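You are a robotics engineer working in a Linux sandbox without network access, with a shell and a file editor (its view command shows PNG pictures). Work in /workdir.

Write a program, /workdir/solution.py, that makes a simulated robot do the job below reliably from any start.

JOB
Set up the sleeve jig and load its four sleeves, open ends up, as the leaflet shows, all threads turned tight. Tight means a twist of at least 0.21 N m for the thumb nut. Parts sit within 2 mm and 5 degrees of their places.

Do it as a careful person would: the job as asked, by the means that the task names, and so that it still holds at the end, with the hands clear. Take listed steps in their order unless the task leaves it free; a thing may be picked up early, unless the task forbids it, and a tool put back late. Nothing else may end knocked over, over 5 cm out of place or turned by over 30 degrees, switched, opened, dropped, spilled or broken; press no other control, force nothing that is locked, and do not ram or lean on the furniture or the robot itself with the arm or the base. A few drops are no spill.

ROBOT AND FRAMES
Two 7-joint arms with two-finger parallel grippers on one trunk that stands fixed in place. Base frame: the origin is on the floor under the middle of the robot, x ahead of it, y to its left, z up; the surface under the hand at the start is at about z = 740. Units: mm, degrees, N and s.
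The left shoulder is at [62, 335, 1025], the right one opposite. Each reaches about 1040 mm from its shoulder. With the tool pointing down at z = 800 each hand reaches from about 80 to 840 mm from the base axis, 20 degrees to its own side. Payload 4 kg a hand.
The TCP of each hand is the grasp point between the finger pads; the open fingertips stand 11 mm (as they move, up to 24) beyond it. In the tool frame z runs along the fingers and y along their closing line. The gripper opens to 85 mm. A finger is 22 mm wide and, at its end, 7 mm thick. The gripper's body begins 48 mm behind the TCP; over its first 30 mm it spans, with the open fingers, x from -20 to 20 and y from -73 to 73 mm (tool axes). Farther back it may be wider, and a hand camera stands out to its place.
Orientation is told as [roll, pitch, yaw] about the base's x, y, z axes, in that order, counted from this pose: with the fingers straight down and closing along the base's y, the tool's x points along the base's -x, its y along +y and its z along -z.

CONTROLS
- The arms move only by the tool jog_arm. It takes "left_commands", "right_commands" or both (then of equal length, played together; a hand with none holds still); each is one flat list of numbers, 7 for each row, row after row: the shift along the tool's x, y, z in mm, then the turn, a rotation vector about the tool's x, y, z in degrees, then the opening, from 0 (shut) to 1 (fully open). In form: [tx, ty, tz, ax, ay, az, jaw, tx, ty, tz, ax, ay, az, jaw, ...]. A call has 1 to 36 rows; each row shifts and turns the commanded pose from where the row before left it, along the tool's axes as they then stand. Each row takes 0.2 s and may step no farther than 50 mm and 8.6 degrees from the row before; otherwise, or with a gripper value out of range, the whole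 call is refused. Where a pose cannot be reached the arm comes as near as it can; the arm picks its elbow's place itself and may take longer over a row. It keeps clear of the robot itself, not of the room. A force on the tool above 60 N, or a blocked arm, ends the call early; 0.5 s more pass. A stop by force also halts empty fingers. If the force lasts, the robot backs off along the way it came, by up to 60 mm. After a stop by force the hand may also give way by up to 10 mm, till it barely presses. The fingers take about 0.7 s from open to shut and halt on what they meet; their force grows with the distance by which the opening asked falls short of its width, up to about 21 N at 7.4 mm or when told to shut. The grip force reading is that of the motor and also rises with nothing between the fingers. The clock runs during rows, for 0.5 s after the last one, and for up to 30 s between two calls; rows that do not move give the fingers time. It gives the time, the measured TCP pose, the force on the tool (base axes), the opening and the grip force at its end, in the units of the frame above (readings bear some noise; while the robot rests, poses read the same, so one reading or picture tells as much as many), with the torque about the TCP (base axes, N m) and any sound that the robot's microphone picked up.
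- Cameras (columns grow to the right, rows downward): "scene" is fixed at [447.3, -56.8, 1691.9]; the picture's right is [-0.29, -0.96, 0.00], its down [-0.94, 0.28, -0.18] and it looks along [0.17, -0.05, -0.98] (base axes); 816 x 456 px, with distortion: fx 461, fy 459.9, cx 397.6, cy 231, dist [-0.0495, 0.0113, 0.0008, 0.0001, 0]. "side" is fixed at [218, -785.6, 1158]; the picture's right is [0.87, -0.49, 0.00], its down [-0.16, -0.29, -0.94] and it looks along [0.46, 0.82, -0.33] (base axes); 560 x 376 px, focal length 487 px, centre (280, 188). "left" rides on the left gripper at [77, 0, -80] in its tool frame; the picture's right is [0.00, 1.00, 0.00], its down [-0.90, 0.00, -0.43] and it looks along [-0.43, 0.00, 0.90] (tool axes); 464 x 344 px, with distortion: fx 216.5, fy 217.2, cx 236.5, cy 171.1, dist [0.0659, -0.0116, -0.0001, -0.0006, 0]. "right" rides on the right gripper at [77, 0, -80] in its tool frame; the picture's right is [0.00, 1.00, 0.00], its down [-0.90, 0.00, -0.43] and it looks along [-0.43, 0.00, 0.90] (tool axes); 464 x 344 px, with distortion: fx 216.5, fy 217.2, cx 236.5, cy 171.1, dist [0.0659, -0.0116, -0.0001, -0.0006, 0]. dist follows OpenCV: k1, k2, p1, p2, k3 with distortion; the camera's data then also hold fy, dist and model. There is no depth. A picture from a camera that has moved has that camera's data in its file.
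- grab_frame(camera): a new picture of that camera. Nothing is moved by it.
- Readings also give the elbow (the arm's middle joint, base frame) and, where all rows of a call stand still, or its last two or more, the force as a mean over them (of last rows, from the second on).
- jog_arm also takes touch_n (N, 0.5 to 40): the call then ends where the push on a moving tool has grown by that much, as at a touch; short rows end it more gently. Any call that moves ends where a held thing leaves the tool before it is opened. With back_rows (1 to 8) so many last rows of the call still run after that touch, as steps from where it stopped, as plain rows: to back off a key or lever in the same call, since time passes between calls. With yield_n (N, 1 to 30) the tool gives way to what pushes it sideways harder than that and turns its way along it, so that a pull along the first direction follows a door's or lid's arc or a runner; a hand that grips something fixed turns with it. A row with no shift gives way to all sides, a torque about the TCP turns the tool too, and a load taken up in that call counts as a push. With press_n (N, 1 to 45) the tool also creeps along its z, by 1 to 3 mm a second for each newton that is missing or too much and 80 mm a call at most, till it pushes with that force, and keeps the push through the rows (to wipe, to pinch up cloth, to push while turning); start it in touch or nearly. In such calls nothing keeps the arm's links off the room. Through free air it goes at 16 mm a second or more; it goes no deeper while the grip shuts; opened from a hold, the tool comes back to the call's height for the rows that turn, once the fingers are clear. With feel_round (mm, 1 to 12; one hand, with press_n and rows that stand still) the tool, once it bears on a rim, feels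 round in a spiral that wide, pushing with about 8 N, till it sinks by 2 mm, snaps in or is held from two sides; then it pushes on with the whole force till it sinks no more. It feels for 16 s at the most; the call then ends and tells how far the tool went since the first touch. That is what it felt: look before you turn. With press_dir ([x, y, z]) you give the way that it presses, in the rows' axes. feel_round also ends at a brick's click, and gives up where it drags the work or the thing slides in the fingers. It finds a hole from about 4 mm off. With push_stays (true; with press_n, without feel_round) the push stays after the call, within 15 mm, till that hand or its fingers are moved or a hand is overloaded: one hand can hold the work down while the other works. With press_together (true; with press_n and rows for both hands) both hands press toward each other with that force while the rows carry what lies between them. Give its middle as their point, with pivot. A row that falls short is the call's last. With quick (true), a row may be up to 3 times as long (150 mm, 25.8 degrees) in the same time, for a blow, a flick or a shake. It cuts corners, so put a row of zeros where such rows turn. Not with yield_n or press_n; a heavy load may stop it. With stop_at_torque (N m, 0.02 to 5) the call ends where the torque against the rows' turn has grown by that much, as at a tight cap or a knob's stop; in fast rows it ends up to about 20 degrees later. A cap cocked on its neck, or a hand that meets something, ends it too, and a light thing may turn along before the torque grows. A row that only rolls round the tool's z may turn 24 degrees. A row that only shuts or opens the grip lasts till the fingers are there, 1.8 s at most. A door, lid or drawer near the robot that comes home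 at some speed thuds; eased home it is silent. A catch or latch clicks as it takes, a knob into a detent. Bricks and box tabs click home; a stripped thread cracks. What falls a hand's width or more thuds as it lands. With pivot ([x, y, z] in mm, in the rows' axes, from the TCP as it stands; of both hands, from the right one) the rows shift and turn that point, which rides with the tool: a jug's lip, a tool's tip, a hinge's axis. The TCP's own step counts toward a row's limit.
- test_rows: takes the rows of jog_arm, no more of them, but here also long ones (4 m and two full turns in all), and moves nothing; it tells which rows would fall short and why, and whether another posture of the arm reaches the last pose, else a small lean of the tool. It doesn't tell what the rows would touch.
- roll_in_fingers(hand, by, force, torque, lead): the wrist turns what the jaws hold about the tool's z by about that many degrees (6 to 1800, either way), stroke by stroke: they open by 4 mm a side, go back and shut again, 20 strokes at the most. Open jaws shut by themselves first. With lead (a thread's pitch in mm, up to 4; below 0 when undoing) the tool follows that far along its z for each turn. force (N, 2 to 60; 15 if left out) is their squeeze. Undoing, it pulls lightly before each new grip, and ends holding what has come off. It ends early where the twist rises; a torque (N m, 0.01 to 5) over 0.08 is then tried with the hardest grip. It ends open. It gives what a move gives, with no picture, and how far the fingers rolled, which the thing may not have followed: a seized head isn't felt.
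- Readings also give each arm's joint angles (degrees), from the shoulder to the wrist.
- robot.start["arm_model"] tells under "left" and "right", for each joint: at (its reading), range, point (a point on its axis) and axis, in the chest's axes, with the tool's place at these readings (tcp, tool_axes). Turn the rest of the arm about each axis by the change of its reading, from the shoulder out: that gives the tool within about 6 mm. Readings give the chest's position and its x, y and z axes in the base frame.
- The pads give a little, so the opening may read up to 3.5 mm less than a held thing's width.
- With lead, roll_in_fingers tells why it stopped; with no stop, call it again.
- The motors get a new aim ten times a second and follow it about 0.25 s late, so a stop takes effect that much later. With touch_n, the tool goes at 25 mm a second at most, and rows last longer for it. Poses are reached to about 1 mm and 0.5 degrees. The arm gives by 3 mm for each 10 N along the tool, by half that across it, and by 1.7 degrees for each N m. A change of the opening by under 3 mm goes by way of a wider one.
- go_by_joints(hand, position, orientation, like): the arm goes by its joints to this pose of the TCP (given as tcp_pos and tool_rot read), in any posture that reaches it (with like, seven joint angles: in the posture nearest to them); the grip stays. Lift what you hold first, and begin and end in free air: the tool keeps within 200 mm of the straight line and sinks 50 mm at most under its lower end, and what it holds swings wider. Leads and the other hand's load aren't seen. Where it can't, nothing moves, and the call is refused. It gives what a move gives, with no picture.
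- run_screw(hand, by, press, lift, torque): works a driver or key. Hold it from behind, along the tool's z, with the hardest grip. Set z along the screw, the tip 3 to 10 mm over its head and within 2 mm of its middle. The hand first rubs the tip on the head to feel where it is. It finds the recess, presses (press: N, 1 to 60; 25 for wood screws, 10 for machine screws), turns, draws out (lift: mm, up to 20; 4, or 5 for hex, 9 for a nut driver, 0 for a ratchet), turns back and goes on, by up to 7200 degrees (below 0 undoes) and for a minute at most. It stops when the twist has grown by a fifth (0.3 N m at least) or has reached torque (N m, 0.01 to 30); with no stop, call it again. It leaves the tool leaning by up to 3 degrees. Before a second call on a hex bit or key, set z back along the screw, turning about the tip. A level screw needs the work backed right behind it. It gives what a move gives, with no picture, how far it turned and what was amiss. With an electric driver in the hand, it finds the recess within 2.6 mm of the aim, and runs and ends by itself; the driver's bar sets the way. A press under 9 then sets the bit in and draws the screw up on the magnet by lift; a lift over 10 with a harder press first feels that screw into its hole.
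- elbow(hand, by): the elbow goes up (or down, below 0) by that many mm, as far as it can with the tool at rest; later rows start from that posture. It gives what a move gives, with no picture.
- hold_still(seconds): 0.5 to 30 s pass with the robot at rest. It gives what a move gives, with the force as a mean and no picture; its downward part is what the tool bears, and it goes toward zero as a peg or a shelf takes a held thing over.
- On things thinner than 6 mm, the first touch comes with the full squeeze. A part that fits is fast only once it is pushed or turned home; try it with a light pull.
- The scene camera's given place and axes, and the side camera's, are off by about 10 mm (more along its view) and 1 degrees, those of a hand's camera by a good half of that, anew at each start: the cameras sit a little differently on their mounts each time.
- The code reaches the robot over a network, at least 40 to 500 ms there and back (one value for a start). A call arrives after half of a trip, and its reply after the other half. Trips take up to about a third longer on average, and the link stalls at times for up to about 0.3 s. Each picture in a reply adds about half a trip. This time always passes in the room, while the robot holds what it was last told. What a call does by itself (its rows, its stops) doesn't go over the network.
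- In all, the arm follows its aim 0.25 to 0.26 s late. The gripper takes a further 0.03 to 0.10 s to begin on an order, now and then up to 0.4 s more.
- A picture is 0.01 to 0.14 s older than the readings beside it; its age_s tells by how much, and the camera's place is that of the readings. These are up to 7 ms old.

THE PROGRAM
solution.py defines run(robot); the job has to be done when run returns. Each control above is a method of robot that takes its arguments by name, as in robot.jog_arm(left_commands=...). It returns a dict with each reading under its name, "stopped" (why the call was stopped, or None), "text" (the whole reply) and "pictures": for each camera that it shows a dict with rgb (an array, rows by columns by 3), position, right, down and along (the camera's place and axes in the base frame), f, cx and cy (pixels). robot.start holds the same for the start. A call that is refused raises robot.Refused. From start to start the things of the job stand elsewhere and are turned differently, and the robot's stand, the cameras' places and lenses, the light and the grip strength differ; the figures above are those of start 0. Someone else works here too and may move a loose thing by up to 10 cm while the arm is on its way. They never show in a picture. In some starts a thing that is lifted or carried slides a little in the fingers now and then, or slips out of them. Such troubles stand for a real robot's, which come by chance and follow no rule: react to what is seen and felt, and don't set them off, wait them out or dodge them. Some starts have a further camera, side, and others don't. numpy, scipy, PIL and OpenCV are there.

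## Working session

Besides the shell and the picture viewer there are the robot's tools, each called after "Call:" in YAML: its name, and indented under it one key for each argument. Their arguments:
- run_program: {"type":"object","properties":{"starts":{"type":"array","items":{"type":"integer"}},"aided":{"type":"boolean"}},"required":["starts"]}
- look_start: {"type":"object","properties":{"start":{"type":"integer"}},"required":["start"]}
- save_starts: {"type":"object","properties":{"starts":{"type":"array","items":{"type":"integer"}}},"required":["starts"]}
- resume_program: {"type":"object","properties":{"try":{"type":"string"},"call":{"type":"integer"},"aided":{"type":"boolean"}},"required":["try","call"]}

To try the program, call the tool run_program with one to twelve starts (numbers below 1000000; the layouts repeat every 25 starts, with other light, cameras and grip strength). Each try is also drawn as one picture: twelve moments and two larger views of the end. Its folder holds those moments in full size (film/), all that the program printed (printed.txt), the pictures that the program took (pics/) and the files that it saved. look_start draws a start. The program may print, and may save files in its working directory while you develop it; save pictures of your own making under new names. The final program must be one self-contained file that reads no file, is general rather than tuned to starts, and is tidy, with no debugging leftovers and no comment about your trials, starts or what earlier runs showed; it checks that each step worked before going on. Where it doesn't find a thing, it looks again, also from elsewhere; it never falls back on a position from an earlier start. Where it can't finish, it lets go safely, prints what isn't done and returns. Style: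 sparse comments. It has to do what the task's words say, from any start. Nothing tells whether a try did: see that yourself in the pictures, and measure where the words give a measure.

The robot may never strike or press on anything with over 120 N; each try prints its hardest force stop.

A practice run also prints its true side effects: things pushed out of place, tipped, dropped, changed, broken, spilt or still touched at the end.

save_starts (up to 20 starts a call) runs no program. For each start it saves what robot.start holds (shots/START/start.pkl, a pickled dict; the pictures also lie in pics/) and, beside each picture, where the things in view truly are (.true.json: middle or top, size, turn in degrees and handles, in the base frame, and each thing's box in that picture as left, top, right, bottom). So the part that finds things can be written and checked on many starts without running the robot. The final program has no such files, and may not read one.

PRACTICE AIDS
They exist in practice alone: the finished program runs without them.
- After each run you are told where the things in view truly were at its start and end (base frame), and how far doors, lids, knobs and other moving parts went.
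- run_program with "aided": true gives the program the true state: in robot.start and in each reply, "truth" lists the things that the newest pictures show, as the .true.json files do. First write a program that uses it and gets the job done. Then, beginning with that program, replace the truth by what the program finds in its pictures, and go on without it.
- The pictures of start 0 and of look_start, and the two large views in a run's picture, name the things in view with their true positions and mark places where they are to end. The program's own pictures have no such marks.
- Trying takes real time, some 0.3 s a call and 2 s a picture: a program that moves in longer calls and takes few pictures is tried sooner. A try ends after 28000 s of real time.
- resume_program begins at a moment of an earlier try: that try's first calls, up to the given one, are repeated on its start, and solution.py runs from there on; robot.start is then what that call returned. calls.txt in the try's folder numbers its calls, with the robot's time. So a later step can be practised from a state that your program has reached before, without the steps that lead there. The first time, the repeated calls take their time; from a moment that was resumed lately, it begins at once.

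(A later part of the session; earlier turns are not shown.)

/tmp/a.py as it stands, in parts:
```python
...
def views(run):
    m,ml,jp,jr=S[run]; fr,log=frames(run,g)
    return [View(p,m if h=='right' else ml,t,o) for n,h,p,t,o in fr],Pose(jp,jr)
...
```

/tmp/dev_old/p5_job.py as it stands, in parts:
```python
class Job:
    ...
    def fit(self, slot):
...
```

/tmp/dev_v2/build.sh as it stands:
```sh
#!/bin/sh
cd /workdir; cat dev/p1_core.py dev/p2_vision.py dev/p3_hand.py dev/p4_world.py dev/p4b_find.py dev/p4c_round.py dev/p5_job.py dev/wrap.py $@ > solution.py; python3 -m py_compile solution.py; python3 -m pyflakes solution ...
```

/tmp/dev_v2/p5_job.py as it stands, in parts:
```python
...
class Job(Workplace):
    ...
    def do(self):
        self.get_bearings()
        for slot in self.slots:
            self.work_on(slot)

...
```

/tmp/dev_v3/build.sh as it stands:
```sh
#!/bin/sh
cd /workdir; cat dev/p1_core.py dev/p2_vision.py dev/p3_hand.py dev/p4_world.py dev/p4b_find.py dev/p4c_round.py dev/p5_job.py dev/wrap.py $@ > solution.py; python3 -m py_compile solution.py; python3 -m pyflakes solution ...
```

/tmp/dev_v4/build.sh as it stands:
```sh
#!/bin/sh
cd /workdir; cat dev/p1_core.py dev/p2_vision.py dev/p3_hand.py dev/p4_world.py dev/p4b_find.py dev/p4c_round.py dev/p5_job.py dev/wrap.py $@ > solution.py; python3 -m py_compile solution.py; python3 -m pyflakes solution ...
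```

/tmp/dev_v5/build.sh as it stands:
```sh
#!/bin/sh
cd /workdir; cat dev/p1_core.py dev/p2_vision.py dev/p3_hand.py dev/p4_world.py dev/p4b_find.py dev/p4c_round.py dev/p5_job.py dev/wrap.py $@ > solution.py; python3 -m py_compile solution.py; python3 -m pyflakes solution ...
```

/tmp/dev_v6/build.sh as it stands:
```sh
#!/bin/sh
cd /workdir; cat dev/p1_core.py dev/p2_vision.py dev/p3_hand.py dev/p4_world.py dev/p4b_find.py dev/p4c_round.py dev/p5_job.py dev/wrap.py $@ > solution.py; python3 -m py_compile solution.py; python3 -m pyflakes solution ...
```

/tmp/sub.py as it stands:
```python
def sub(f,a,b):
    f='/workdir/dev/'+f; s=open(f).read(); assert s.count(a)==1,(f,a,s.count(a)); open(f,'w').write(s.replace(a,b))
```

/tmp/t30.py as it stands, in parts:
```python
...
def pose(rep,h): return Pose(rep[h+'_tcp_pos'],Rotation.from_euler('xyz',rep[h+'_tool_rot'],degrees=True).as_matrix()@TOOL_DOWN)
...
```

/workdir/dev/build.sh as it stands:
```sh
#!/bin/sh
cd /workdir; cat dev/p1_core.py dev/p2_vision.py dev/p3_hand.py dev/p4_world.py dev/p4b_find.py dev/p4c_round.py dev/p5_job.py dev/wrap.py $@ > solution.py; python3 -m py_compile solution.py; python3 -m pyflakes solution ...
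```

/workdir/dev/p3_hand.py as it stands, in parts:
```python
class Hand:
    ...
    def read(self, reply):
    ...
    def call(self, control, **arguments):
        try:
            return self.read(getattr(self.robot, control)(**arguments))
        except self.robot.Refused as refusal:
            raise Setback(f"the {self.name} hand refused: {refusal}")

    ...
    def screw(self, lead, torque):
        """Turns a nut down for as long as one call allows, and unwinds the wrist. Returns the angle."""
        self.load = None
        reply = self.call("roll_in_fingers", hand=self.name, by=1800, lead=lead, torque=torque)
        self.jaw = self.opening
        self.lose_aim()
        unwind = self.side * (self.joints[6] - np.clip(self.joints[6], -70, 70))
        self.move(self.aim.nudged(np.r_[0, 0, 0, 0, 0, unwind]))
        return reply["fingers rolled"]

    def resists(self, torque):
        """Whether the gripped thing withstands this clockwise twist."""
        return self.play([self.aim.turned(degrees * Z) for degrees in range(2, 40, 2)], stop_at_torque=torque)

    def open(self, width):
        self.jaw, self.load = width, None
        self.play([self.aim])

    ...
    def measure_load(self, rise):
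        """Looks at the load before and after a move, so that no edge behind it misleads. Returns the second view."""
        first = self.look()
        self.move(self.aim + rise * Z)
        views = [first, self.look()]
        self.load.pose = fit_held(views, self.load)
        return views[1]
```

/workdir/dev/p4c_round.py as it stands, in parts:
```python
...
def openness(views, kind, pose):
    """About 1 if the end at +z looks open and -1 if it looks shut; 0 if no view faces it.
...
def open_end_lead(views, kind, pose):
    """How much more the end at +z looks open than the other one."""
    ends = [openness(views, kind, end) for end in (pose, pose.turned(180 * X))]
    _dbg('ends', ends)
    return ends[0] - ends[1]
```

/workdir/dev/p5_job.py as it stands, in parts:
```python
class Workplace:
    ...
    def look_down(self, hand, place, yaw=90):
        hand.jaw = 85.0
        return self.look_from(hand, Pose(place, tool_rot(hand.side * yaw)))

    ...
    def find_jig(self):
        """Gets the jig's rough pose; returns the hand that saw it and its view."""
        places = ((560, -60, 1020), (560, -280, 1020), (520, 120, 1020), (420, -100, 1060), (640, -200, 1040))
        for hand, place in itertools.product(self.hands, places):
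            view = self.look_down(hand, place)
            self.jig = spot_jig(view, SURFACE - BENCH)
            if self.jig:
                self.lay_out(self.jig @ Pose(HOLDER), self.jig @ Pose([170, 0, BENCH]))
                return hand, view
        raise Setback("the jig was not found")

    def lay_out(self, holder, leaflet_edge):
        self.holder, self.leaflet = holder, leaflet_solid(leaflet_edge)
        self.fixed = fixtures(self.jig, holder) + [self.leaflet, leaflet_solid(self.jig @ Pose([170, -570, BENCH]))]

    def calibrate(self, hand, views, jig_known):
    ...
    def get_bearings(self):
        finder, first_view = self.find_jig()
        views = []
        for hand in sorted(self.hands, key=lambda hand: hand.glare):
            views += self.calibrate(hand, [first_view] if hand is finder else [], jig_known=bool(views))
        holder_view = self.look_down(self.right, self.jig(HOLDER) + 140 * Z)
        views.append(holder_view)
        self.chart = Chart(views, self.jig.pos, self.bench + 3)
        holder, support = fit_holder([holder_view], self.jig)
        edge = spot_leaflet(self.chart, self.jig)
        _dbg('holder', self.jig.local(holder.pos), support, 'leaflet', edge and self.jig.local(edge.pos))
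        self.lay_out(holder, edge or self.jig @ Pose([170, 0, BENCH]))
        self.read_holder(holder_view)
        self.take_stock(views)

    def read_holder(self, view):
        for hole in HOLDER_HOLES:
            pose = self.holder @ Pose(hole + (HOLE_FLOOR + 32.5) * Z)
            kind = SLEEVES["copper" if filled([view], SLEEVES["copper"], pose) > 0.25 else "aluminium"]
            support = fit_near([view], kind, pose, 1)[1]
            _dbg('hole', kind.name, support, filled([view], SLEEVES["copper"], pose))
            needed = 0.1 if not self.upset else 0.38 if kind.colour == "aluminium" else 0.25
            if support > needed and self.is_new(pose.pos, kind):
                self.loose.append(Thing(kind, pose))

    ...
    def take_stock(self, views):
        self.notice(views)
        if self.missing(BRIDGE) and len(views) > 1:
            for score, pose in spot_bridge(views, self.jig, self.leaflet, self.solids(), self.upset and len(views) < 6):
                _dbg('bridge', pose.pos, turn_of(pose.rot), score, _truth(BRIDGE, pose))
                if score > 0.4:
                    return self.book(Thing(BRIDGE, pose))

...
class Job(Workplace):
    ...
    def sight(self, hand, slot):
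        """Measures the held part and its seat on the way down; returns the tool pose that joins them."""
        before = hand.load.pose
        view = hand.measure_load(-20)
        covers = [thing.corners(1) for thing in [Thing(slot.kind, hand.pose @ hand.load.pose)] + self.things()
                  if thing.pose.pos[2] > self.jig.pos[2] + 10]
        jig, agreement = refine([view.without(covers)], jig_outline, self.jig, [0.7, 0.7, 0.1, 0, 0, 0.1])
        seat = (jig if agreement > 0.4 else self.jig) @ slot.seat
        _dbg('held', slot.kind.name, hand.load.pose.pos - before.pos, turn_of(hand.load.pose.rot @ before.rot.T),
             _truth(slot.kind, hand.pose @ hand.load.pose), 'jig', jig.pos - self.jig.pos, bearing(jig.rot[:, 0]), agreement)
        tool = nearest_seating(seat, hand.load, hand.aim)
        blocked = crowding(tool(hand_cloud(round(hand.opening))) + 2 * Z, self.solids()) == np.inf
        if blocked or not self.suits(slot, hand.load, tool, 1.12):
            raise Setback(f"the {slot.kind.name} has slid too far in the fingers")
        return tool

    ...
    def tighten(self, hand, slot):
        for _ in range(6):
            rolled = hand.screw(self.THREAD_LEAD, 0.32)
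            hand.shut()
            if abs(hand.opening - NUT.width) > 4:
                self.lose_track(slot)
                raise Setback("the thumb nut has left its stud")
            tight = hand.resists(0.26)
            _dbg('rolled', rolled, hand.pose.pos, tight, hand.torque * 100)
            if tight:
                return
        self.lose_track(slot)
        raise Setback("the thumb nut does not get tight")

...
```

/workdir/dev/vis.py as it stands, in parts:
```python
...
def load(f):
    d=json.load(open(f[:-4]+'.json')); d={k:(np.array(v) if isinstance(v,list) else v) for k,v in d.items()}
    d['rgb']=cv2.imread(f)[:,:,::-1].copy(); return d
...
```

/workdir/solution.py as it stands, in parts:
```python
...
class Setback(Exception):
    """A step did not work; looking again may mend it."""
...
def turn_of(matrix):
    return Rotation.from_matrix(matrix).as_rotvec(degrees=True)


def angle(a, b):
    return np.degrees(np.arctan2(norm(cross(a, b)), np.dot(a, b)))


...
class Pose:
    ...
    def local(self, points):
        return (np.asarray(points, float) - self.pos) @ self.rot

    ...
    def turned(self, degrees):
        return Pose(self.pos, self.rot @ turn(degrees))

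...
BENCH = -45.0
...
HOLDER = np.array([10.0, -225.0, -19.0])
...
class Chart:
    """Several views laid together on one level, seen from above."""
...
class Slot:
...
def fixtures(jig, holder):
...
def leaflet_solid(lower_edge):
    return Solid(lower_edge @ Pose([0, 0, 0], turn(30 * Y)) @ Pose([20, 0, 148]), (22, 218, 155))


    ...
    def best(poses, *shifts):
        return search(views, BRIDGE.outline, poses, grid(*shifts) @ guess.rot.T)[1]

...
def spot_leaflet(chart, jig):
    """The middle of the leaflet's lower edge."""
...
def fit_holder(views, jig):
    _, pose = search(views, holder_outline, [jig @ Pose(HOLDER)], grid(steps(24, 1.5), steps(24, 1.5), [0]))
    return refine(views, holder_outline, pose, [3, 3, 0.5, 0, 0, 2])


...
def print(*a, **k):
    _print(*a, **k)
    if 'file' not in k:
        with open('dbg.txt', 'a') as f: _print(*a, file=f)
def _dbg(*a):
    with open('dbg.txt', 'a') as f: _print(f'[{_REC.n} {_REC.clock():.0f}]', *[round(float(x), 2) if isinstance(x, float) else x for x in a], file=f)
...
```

```bash
cd /workdir; cp -r dev /tmp/dev_v7; python3 - <<'E'
exec(open('/tmp/sub.py').read())
sub('p5_job.py','''        holder_view = self.look_down(self.right, self.jig(HOLDER) + 140 * Z)
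        views.append(holder_view)
        self.chart = Chart(views, self.jig.pos, self.bench + 3)
        holder, support = fit_holder([holder_view], self.jig)
        edge = spot_leaflet(self.chart, self.jig)
        _dbg('holder', self.jig.local(holder.pos), support, 'leaflet', edge and self.jig.local(edge.pos))
        self.lay_out(holder, edge or self.jig @ Pose([170, 0, BENCH]))
        self.read_holder(holder_view)
        self.take_stock(views)

    def read_holder(self, view):
''','''        holder, holder_view = self.find_holder()
        views.append(holder_view)
        self.lay_out(holder, self.find_leaflet(views))
        self.read_holder(holder_view, untouched=True)
        self.take_stock(views)

    def find_holder(self):
        """The sleeve holder's pose, and the view that shows it best."""
        fits = []
        for yaw in (90, 20, 160):
            view = self.look_down(self.right, self.jig(HOLDER) + 140 * Z, yaw)
            fits.append((*fit_holder([view], self.jig), view))
            holder, support, view = max(fits, key=lambda fit: fit[1])
            _dbg('holder', self.jig.local(holder.pos), support)
            if support > 0.6:
                break
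        if support < 0.2:
            raise Setback("the sleeve holder was not found")
        return holder, view

    def find_leaflet(self, views):
        """Charts the bench, adding views until they show the leaflet's lower edge. Returns that edge, if they do."""
        for hand, y in ((self.right, -120), (self.left, 120), (None, 0)):
            self.chart = Chart(views, self.jig.pos, self.bench + 3)
            edge = spot_leaflet(self.chart, self.jig)
            _dbg('leaflet', edge and self.jig.local(edge.pos))
            if edge or not hand:
                return edge
            views.append(self.look_down(hand, self.jig([20, y, 230])))

    def read_holder(self, view, untouched=False):
''')
sub('p5_job.py','needed = 0.1 if not self.upset else 0.38','needed = 0.1 if untouched else 0.38')
sub('p5_job.py','''                self.lay_out(self.jig @ Pose(HOLDER), self.jig @ Pose([170, 0, BENCH]))
''','''                self.lay_out(self.jig @ Pose(HOLDER), None)
''')
sub('p5_job.py','''        self.holder, self.leaflet = holder, leaflet_solid(leaflet_edge)
        self.fixed = fixtures(self.jig, holder) + [self.leaflet, leaflet_solid(self.jig @ Pose([170, -570, BENCH]))]
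''','''        """Sets up the fixed obstacles. Where no leaflet has been seen, the room behind the stations counts as taken."""
        behind = self.jig @ Pose([170, 0, BENCH])
        self.holder, self.leaflet = holder, leaflet_solid(leaflet_edge or behind)
        self.fixed = fixtures(self.jig, holder) + [self.leaflet, leaflet_solid(behind @ Pose(-570 * Y))]
''')
sub('p5_job.py','''        before = hand.load.pose
        view = hand.measure_load(-20)''','''        _dbg_before = hand.load.pose
        view = hand.measure_load(-20)''')
sub('p5_job.py',"hand.load.pose.pos - before.pos, turn_of(hand.load.pose.rot @ before.rot.T)","hand.load.pose.pos - _dbg_before.pos, turn_of(hand.load.pose.rot @ _dbg_before.rot.T)")
sub('p5_job.py','''            rolled = hand.screw(self.THREAD_LEAD, 0.32)
''','''            hand.screw(self.THREAD_LEAD, 0.32)
''')
sub('p5_job.py','''            tight = hand.resists(0.26)
            _dbg('rolled', rolled, hand.pose.pos, tight, hand.torque * 100)
            if tight:
                return
''','''            if hand.resists(0.26):
                _dbg('tight', hand.pose.pos, hand.torque * 100)
                return
''')
sub('p3_hand.py','''and unwinds the wrist. Returns the angle."""
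        self.load = None
        reply = self.call("roll_in_fingers"''','''and unwinds the wrist."""
        self.load = None
        self.call("roll_in_fingers"''')
sub('p3_hand.py','''        return reply["fingers rolled"]
''','')
sub('p4c_round.py','''    ends = [openness(views, kind, end) for end in (pose, pose.turned(180 * X))]
    _dbg('ends', ends)
    return ends[0] - ends[1]
''','''    _dbg('ends', [openness(views, kind, end) for end in (pose, pose.turned(180 * X))])
    return openness(views, kind, pose) - openness(views, kind, pose.turned(180 * X))
''')
E
cat > dev/final.py <<'E'
"""Builds the clean solution.py: the parts without their debugging lines."""
import ast, sys
parts = 'p1_core p2_vision p3_hand p4_world p4b_find p4c_round p5_job'.split()
src = ''.join(open(f'/workdir/dev/{p}.py').read() for p in parts)
drop = set()
for node in ast.walk(ast.parse(src)):
    if isinstance(node, (ast.Expr, ast.Assign)) and any(isinstance(n, ast.Name) and n.id.startswith('_dbg') for n in ast.walk(node)):
        drop |= set(range(node.lineno, node.end_lineno + 1))
out = ''.join(l for i, l in enumerate(src.splitlines(True), 1) if i not in drop)
assert '_dbg' not in out and '_truth' not in out
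compile(out, 'solution.py', 'exec')
open(sys.argv[1] if len(sys.argv) > 1 else '/workdir/solution.py', 'w').write(out)
print(len(out.splitlines()), 'lines; longest', max(map(len, out.splitlines())))
E
python3 dev/final.py; python3 -m pyflakes solution.py; grep -n "open(\|import " solution.py | head -20
```

```text
1837 lines; longest 139
2:import contextlib
3:import copy
4:import functools
5:import itertools
7:import cv2
8:import numpy as np
9:from scipy.ndimage import map_coordinates
10:from scipy.optimize import least_squares, minimize
11:from scipy.spatial.transform import Rotation
728:    def open(self, width):
1602:        hand.open(min(hand.opening + 9, 85))
1808:                    hand.open(hand.jaw or min(hand.opening + 8, 85))
python3.13: No module named pyflakes
```

Call:
run_program:
  starts: [2002,2013,2019,2024]

```text
start 2002: the program ran to its end; ended at 687 s after 234 calls; force stops 0; side effects: none; picture: runs/024_start2002/film.png
truly, at the start (base frame, mm): blue nest middle [662.0, -26.0, 753.0], turned 170.0 degrees; aluminium sleeve middle [543.0, -465.0, 778.0], turned 90.0 degrees; red nest middle [443.0, -168.0, 753.0], turned 79.0 degrees; copper sleeve middle [543.0, -425.0, 778.0], turned 90.0 degrees; blue nest middle [499.0, 170.0, 753.0], turned 180.0 degrees; aluminium sleeve middle [587.0, -425.0, 778.0], turned 90.0 degrees; red nest middle [493.0, -32.0, 753.0], turned -12.0 degrees; copper sleeve middle [587.0, -465.0, 778.0], turned 90.0 degrees; guide bridge middle [675.0, -221.0, 759.0], turned -99.0 degrees; thumb nut middle [485.0, 14.0, 748.0], turned -15.0 degrees; thumb nut middle [434.0, -29.0, 748.0], turned 174.0 degrees
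truly, at the end (base frame, mm): blue nest middle [555.0, -250.0, 786.0], turned 157.0 degrees; aluminium sleeve middle [556.0, -250.0, 813.0], turned 120.0 degrees; red nest middle [555.0, -294.0, 786.0], turned 64.0 degrees; copper sleeve middle [555.0, -190.0, 814.0], turned 120.0 degrees; blue nest middle [555.0, -146.0, 786.0], turned 150.0 degrees; aluminium sleeve middle [555.0, -145.0, 813.0], turned 120.0 degrees; red nest middle [555.0, -190.0, 786.0], turned -27.0 degrees; copper sleeve middle [555.0, -294.0, 813.0], turned 105.0 degrees; guide bridge middle [555.0, -219.0, 814.0], turned -90.0 degrees; thumb nut middle [555.0, -92.0, 827.0], turned -140.0 degrees; thumb nut middle [555.0, -348.0, 827.0], turned 28.0 degrees; gripper body middle [548.0, -615.0, 769.0], turned -90.0 degrees; gripper body middle [548.0, -695.0, 769.0], turned -90.0 degrees; centring bush middle [495.0, -760.0, 749.0], turned 90.0 degrees
The jig is set up and loaded.

start 2013: the program ran to its end; ended at 829 s after 269 calls; force stops 0; side effects: none; picture: runs/024_start2013/film.png
truly, at the start (base frame, mm): blue nest middle [686.0, -191.0, 753.0], turned 12.0 degrees; aluminium sleeve middle [593.0, -465.0, 778.0], turned 90.0 degrees; red nest middle [694.0, -22.0, 753.0], turned 166.0 degrees; copper sleeve middle [593.0, -425.0, 778.0], turned 90.0 degrees; blue nest middle [540.0, -5.0, 753.0], turned -97.0 degrees; aluminium sleeve middle [637.0, -425.0, 778.0], turned 90.0 degrees; red nest middle [577.0, 61.0, 753.0], turned -55.0 degrees; copper sleeve middle [637.0, -465.0, 778.0], turned 90.0 degrees; guide bridge middle [740.0, -220.0, 759.0], turned -90.0 degrees; thumb nut middle [718.0, 81.0, 748.0], turned 87.0 degrees; thumb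 nut middle [441.0, -90.0, 748.0], turned -127.0 degrees
truly, at the end (base frame, mm): blue nest middle [605.0, -250.0, 786.0], turned 13.0 degrees; aluminium sleeve middle [606.0, -250.0, 813.0], turned 105.0 degrees; red nest middle [605.0, -294.0, 786.0], turned 137.0 degrees; copper sleeve middle [605.0, -190.0, 813.0], turned 120.0 degrees; blue nest middle [605.0, -146.0, 786.0], turned -112.0 degrees; aluminium sleeve middle [606.0, -146.0, 813.0], turned 120.0 degrees; red nest middle [605.0, -190.0, 786.0], turned -83.0 degrees; copper sleeve middle [605.0, -294.0, 813.0], turned 105.0 degrees; guide bridge middle [605.0, -220.0, 814.0], turned -90.0 degrees; thumb nut middle [605.0, -92.0, 827.0], turned 38.0 degrees; thumb nut middle [605.0, -348.0, 827.0], turned 96.0 degrees; gripper body middle [598.0, -615.0, 769.0], turned -90.0 degrees
The jig is set up and loaded.

start 2019: the program ran to its end; ended at 931 s after 300 calls; force stops 0; side effects: none; picture: runs/024_start2019/film.png
truly, at the start (base frame, mm): blue nest middle [630.0, 37.0, 753.0], turned 146.0 degrees; aluminium sleeve middle [643.0, -415.0, 778.0], turned 90.0 degrees; red nest middle [706.0, 31.0, 753.0], turned -167.0 degrees; copper sleeve middle [643.0, -375.0, 778.0], turned 90.0 degrees; blue nest middle [546.0, -92.0, 753.0], turned 56.0 degrees; aluminium sleeve middle [687.0, -375.0, 778.0], turned 90.0 degrees; red nest middle [725.0, -175.0, 753.0], turned -112.0 degrees; copper sleeve middle [687.0, -415.0, 778.0], turned 90.0 degrees; guide bridge middle [776.0, -187.0, 759.0], turned -90.0 degrees; thumb nut middle [783.0, 36.0, 748.0], turned 167.0 degrees; thumb nut middle [752.0, 100.0, 748.0], turned 1.0 degrees
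truly, at the end (base frame, mm): blue nest middle [655.0, -96.0, 786.0], turned 130.0 degrees; aluminium sleeve middle [654.0, -200.0, 813.0], turned 104.0 degrees; red nest middle [655.0, -140.0, 786.0], turned 162.0 degrees; copper sleeve middle [654.0, -140.0, 813.0], turned 104.0 degrees; blue nest middle [655.0, -200.0, 786.0], turned 41.0 degrees; aluminium sleeve middle [655.0, -96.0, 813.0], turned 120.0 degrees; red nest middle [655.0, -244.0, 786.0], turned -114.0 degrees; copper sleeve middle [655.0, -243.0, 813.0], turned 105.0 degrees; guide bridge middle [655.0, -170.0, 814.0], turned -90.0 degrees; thumb nut middle [655.0, -298.0, 827.0], turned -32.0 degrees; thumb nut middle [655.0, -42.0, 827.0], turned -50.0 degrees; gripper body middle [648.0, -565.0, 769.0], turned -90.0 degrees
The jig is set up and loaded.

start 2024: the program ran to its end; ended at 938 s after 346 calls; force stops 0; side effects: none; picture: runs/024_start2024/film.png
truly, at the start (base frame, mm): blue nest middle [708.0, 212.0, 753.0], turned -14.0 degrees; aluminium sleeve middle [543.0, -365.0, 778.0], turned 90.0 degrees; red nest middle [619.0, 56.0, 753.0], turned -2.0 degrees; copper sleeve middle [543.0, -325.0, 778.0], turned 90.0 degrees; blue nest middle [546.0, 250.0, 753.0], turned -80.0 degrees; aluminium sleeve middle [587.0, -325.0, 778.0], turned 90.0 degrees; red nest middle [407.0, 57.0, 753.0], turned 16.0 degrees; copper sleeve middle [587.0, -365.0, 778.0], turned 90.0 degrees; guide bridge middle [671.0, -200.0, 758.0], turned -88.0 degrees; thumb nut middle [702.0, 47.0, 748.0], turned -88.0 degrees; thumb nut middle [516.0, 135.0, 748.0], turned -39.0 degrees
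truly, at the end (base frame, mm): blue nest middle [555.0, -150.0, 786.0], turned -45.0 degrees; aluminium sleeve middle [556.0, -150.0, 813.0], turned 120.0 degrees; red nest middle [555.0, -90.0, 786.0], turned -3.0 degrees; copper sleeve middle [555.0, -90.0, 813.0], turned 120.0 degrees; blue nest middle [555.0, -46.0, 786.0], turned -110.0 degrees; aluminium sleeve middle [555.0, -46.0, 813.0], turned 120.0 degrees; red nest middle [555.0, -194.0, 786.0], turned -56.0 degrees; copper sleeve middle [555.0, -194.0, 813.0], turned 105.0 degrees; guide bridge middle [555.0, -119.0, 814.0], turned -90.0 degrees; thumb nut middle [555.0, -248.0, 827.0], turned 43.0 degrees; thumb nut middle [555.0, 8.0, 827.0], turned -148.0 degrees; gripper body middle [548.0, -515.0, 769.0], turned -90.0 degrees; gripper body middle [548.0, -595.0, 769.0], turned -90.0 degrees; centring bush middle [495.0, -660.0, 749.0], turned 90.0 degrees; centring bush middle [550.0, -660.0, 749.0], turned 90.0 degrees
red nest 74 mm right of the middle: the red nest slipped out of the fingers
thumb nut 128 mm right of the middle: the thumb nut slipped out of the fingers
thumb nut 128 mm right of the middle: the thumb nut slipped out of the fingers
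The jig is set up and loaded.
```

View /workdir/runs/024_start2024/film.png

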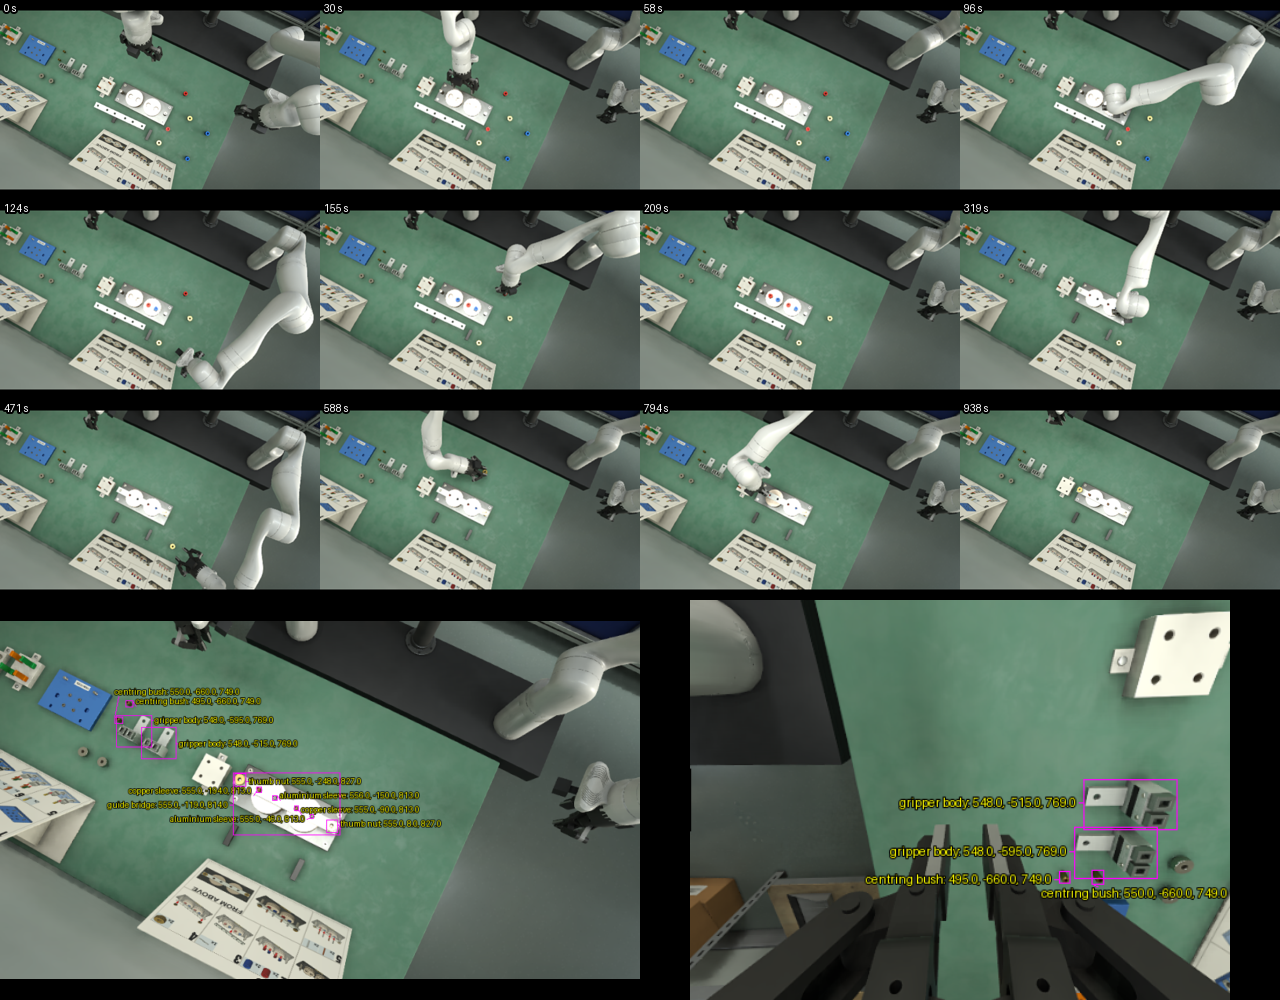

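```bash
cd /workdir; ls runs/024_start2024 runs/024_start2024/film; cat runs/024_start2024/printed.txt; head -5 runs/024_start2024/calls.txt | cut -c1-300; cp solution.py /tmp/solution_024.py
```

```text
runs/024_start2024:
calls.txt
film
film.png
pics
printed.txt
solution.py

runs/024_start2024/film:
00_0s.png
01_30s.png
02_58s.png
03_96s.png
04_124s.png
05_155s.png
06_209s.png
07_319s.png
08_471s.png
09_588s.png
10_794s.png
11_938s.png
red nest 74 mm right of the middle: the red nest slipped out of the fingers
thumb nut 128 mm right of the middle: the thumb nut slipped out of the fingers
thumb nut 128 mm right of the middle: the thumb nut slipped out of the fingers
The jig is set up and loaded.
1 2.4 s jog_arm
2 8.1 s go_by_joints
3 11.9 s jog_arm
4 12.0 s grab_frame
5 14.4 s jog_arm
```

```bash
cd /workdir; sh dev/build.sh; tail -3 solution.py | cut -c1-100
```

```text
    q = min(t, key=lambda q: norm(q['centre'] - pose.pos))
    return f"truth-est {np.array(q['centre']) - pose.pos} tilt {q['tilt']} yaw {q['yaw']}"
_Rec.clock = lambda s: next(r['clock'] for _, _, r in s.log[::-1] if 'clock' in r)
```

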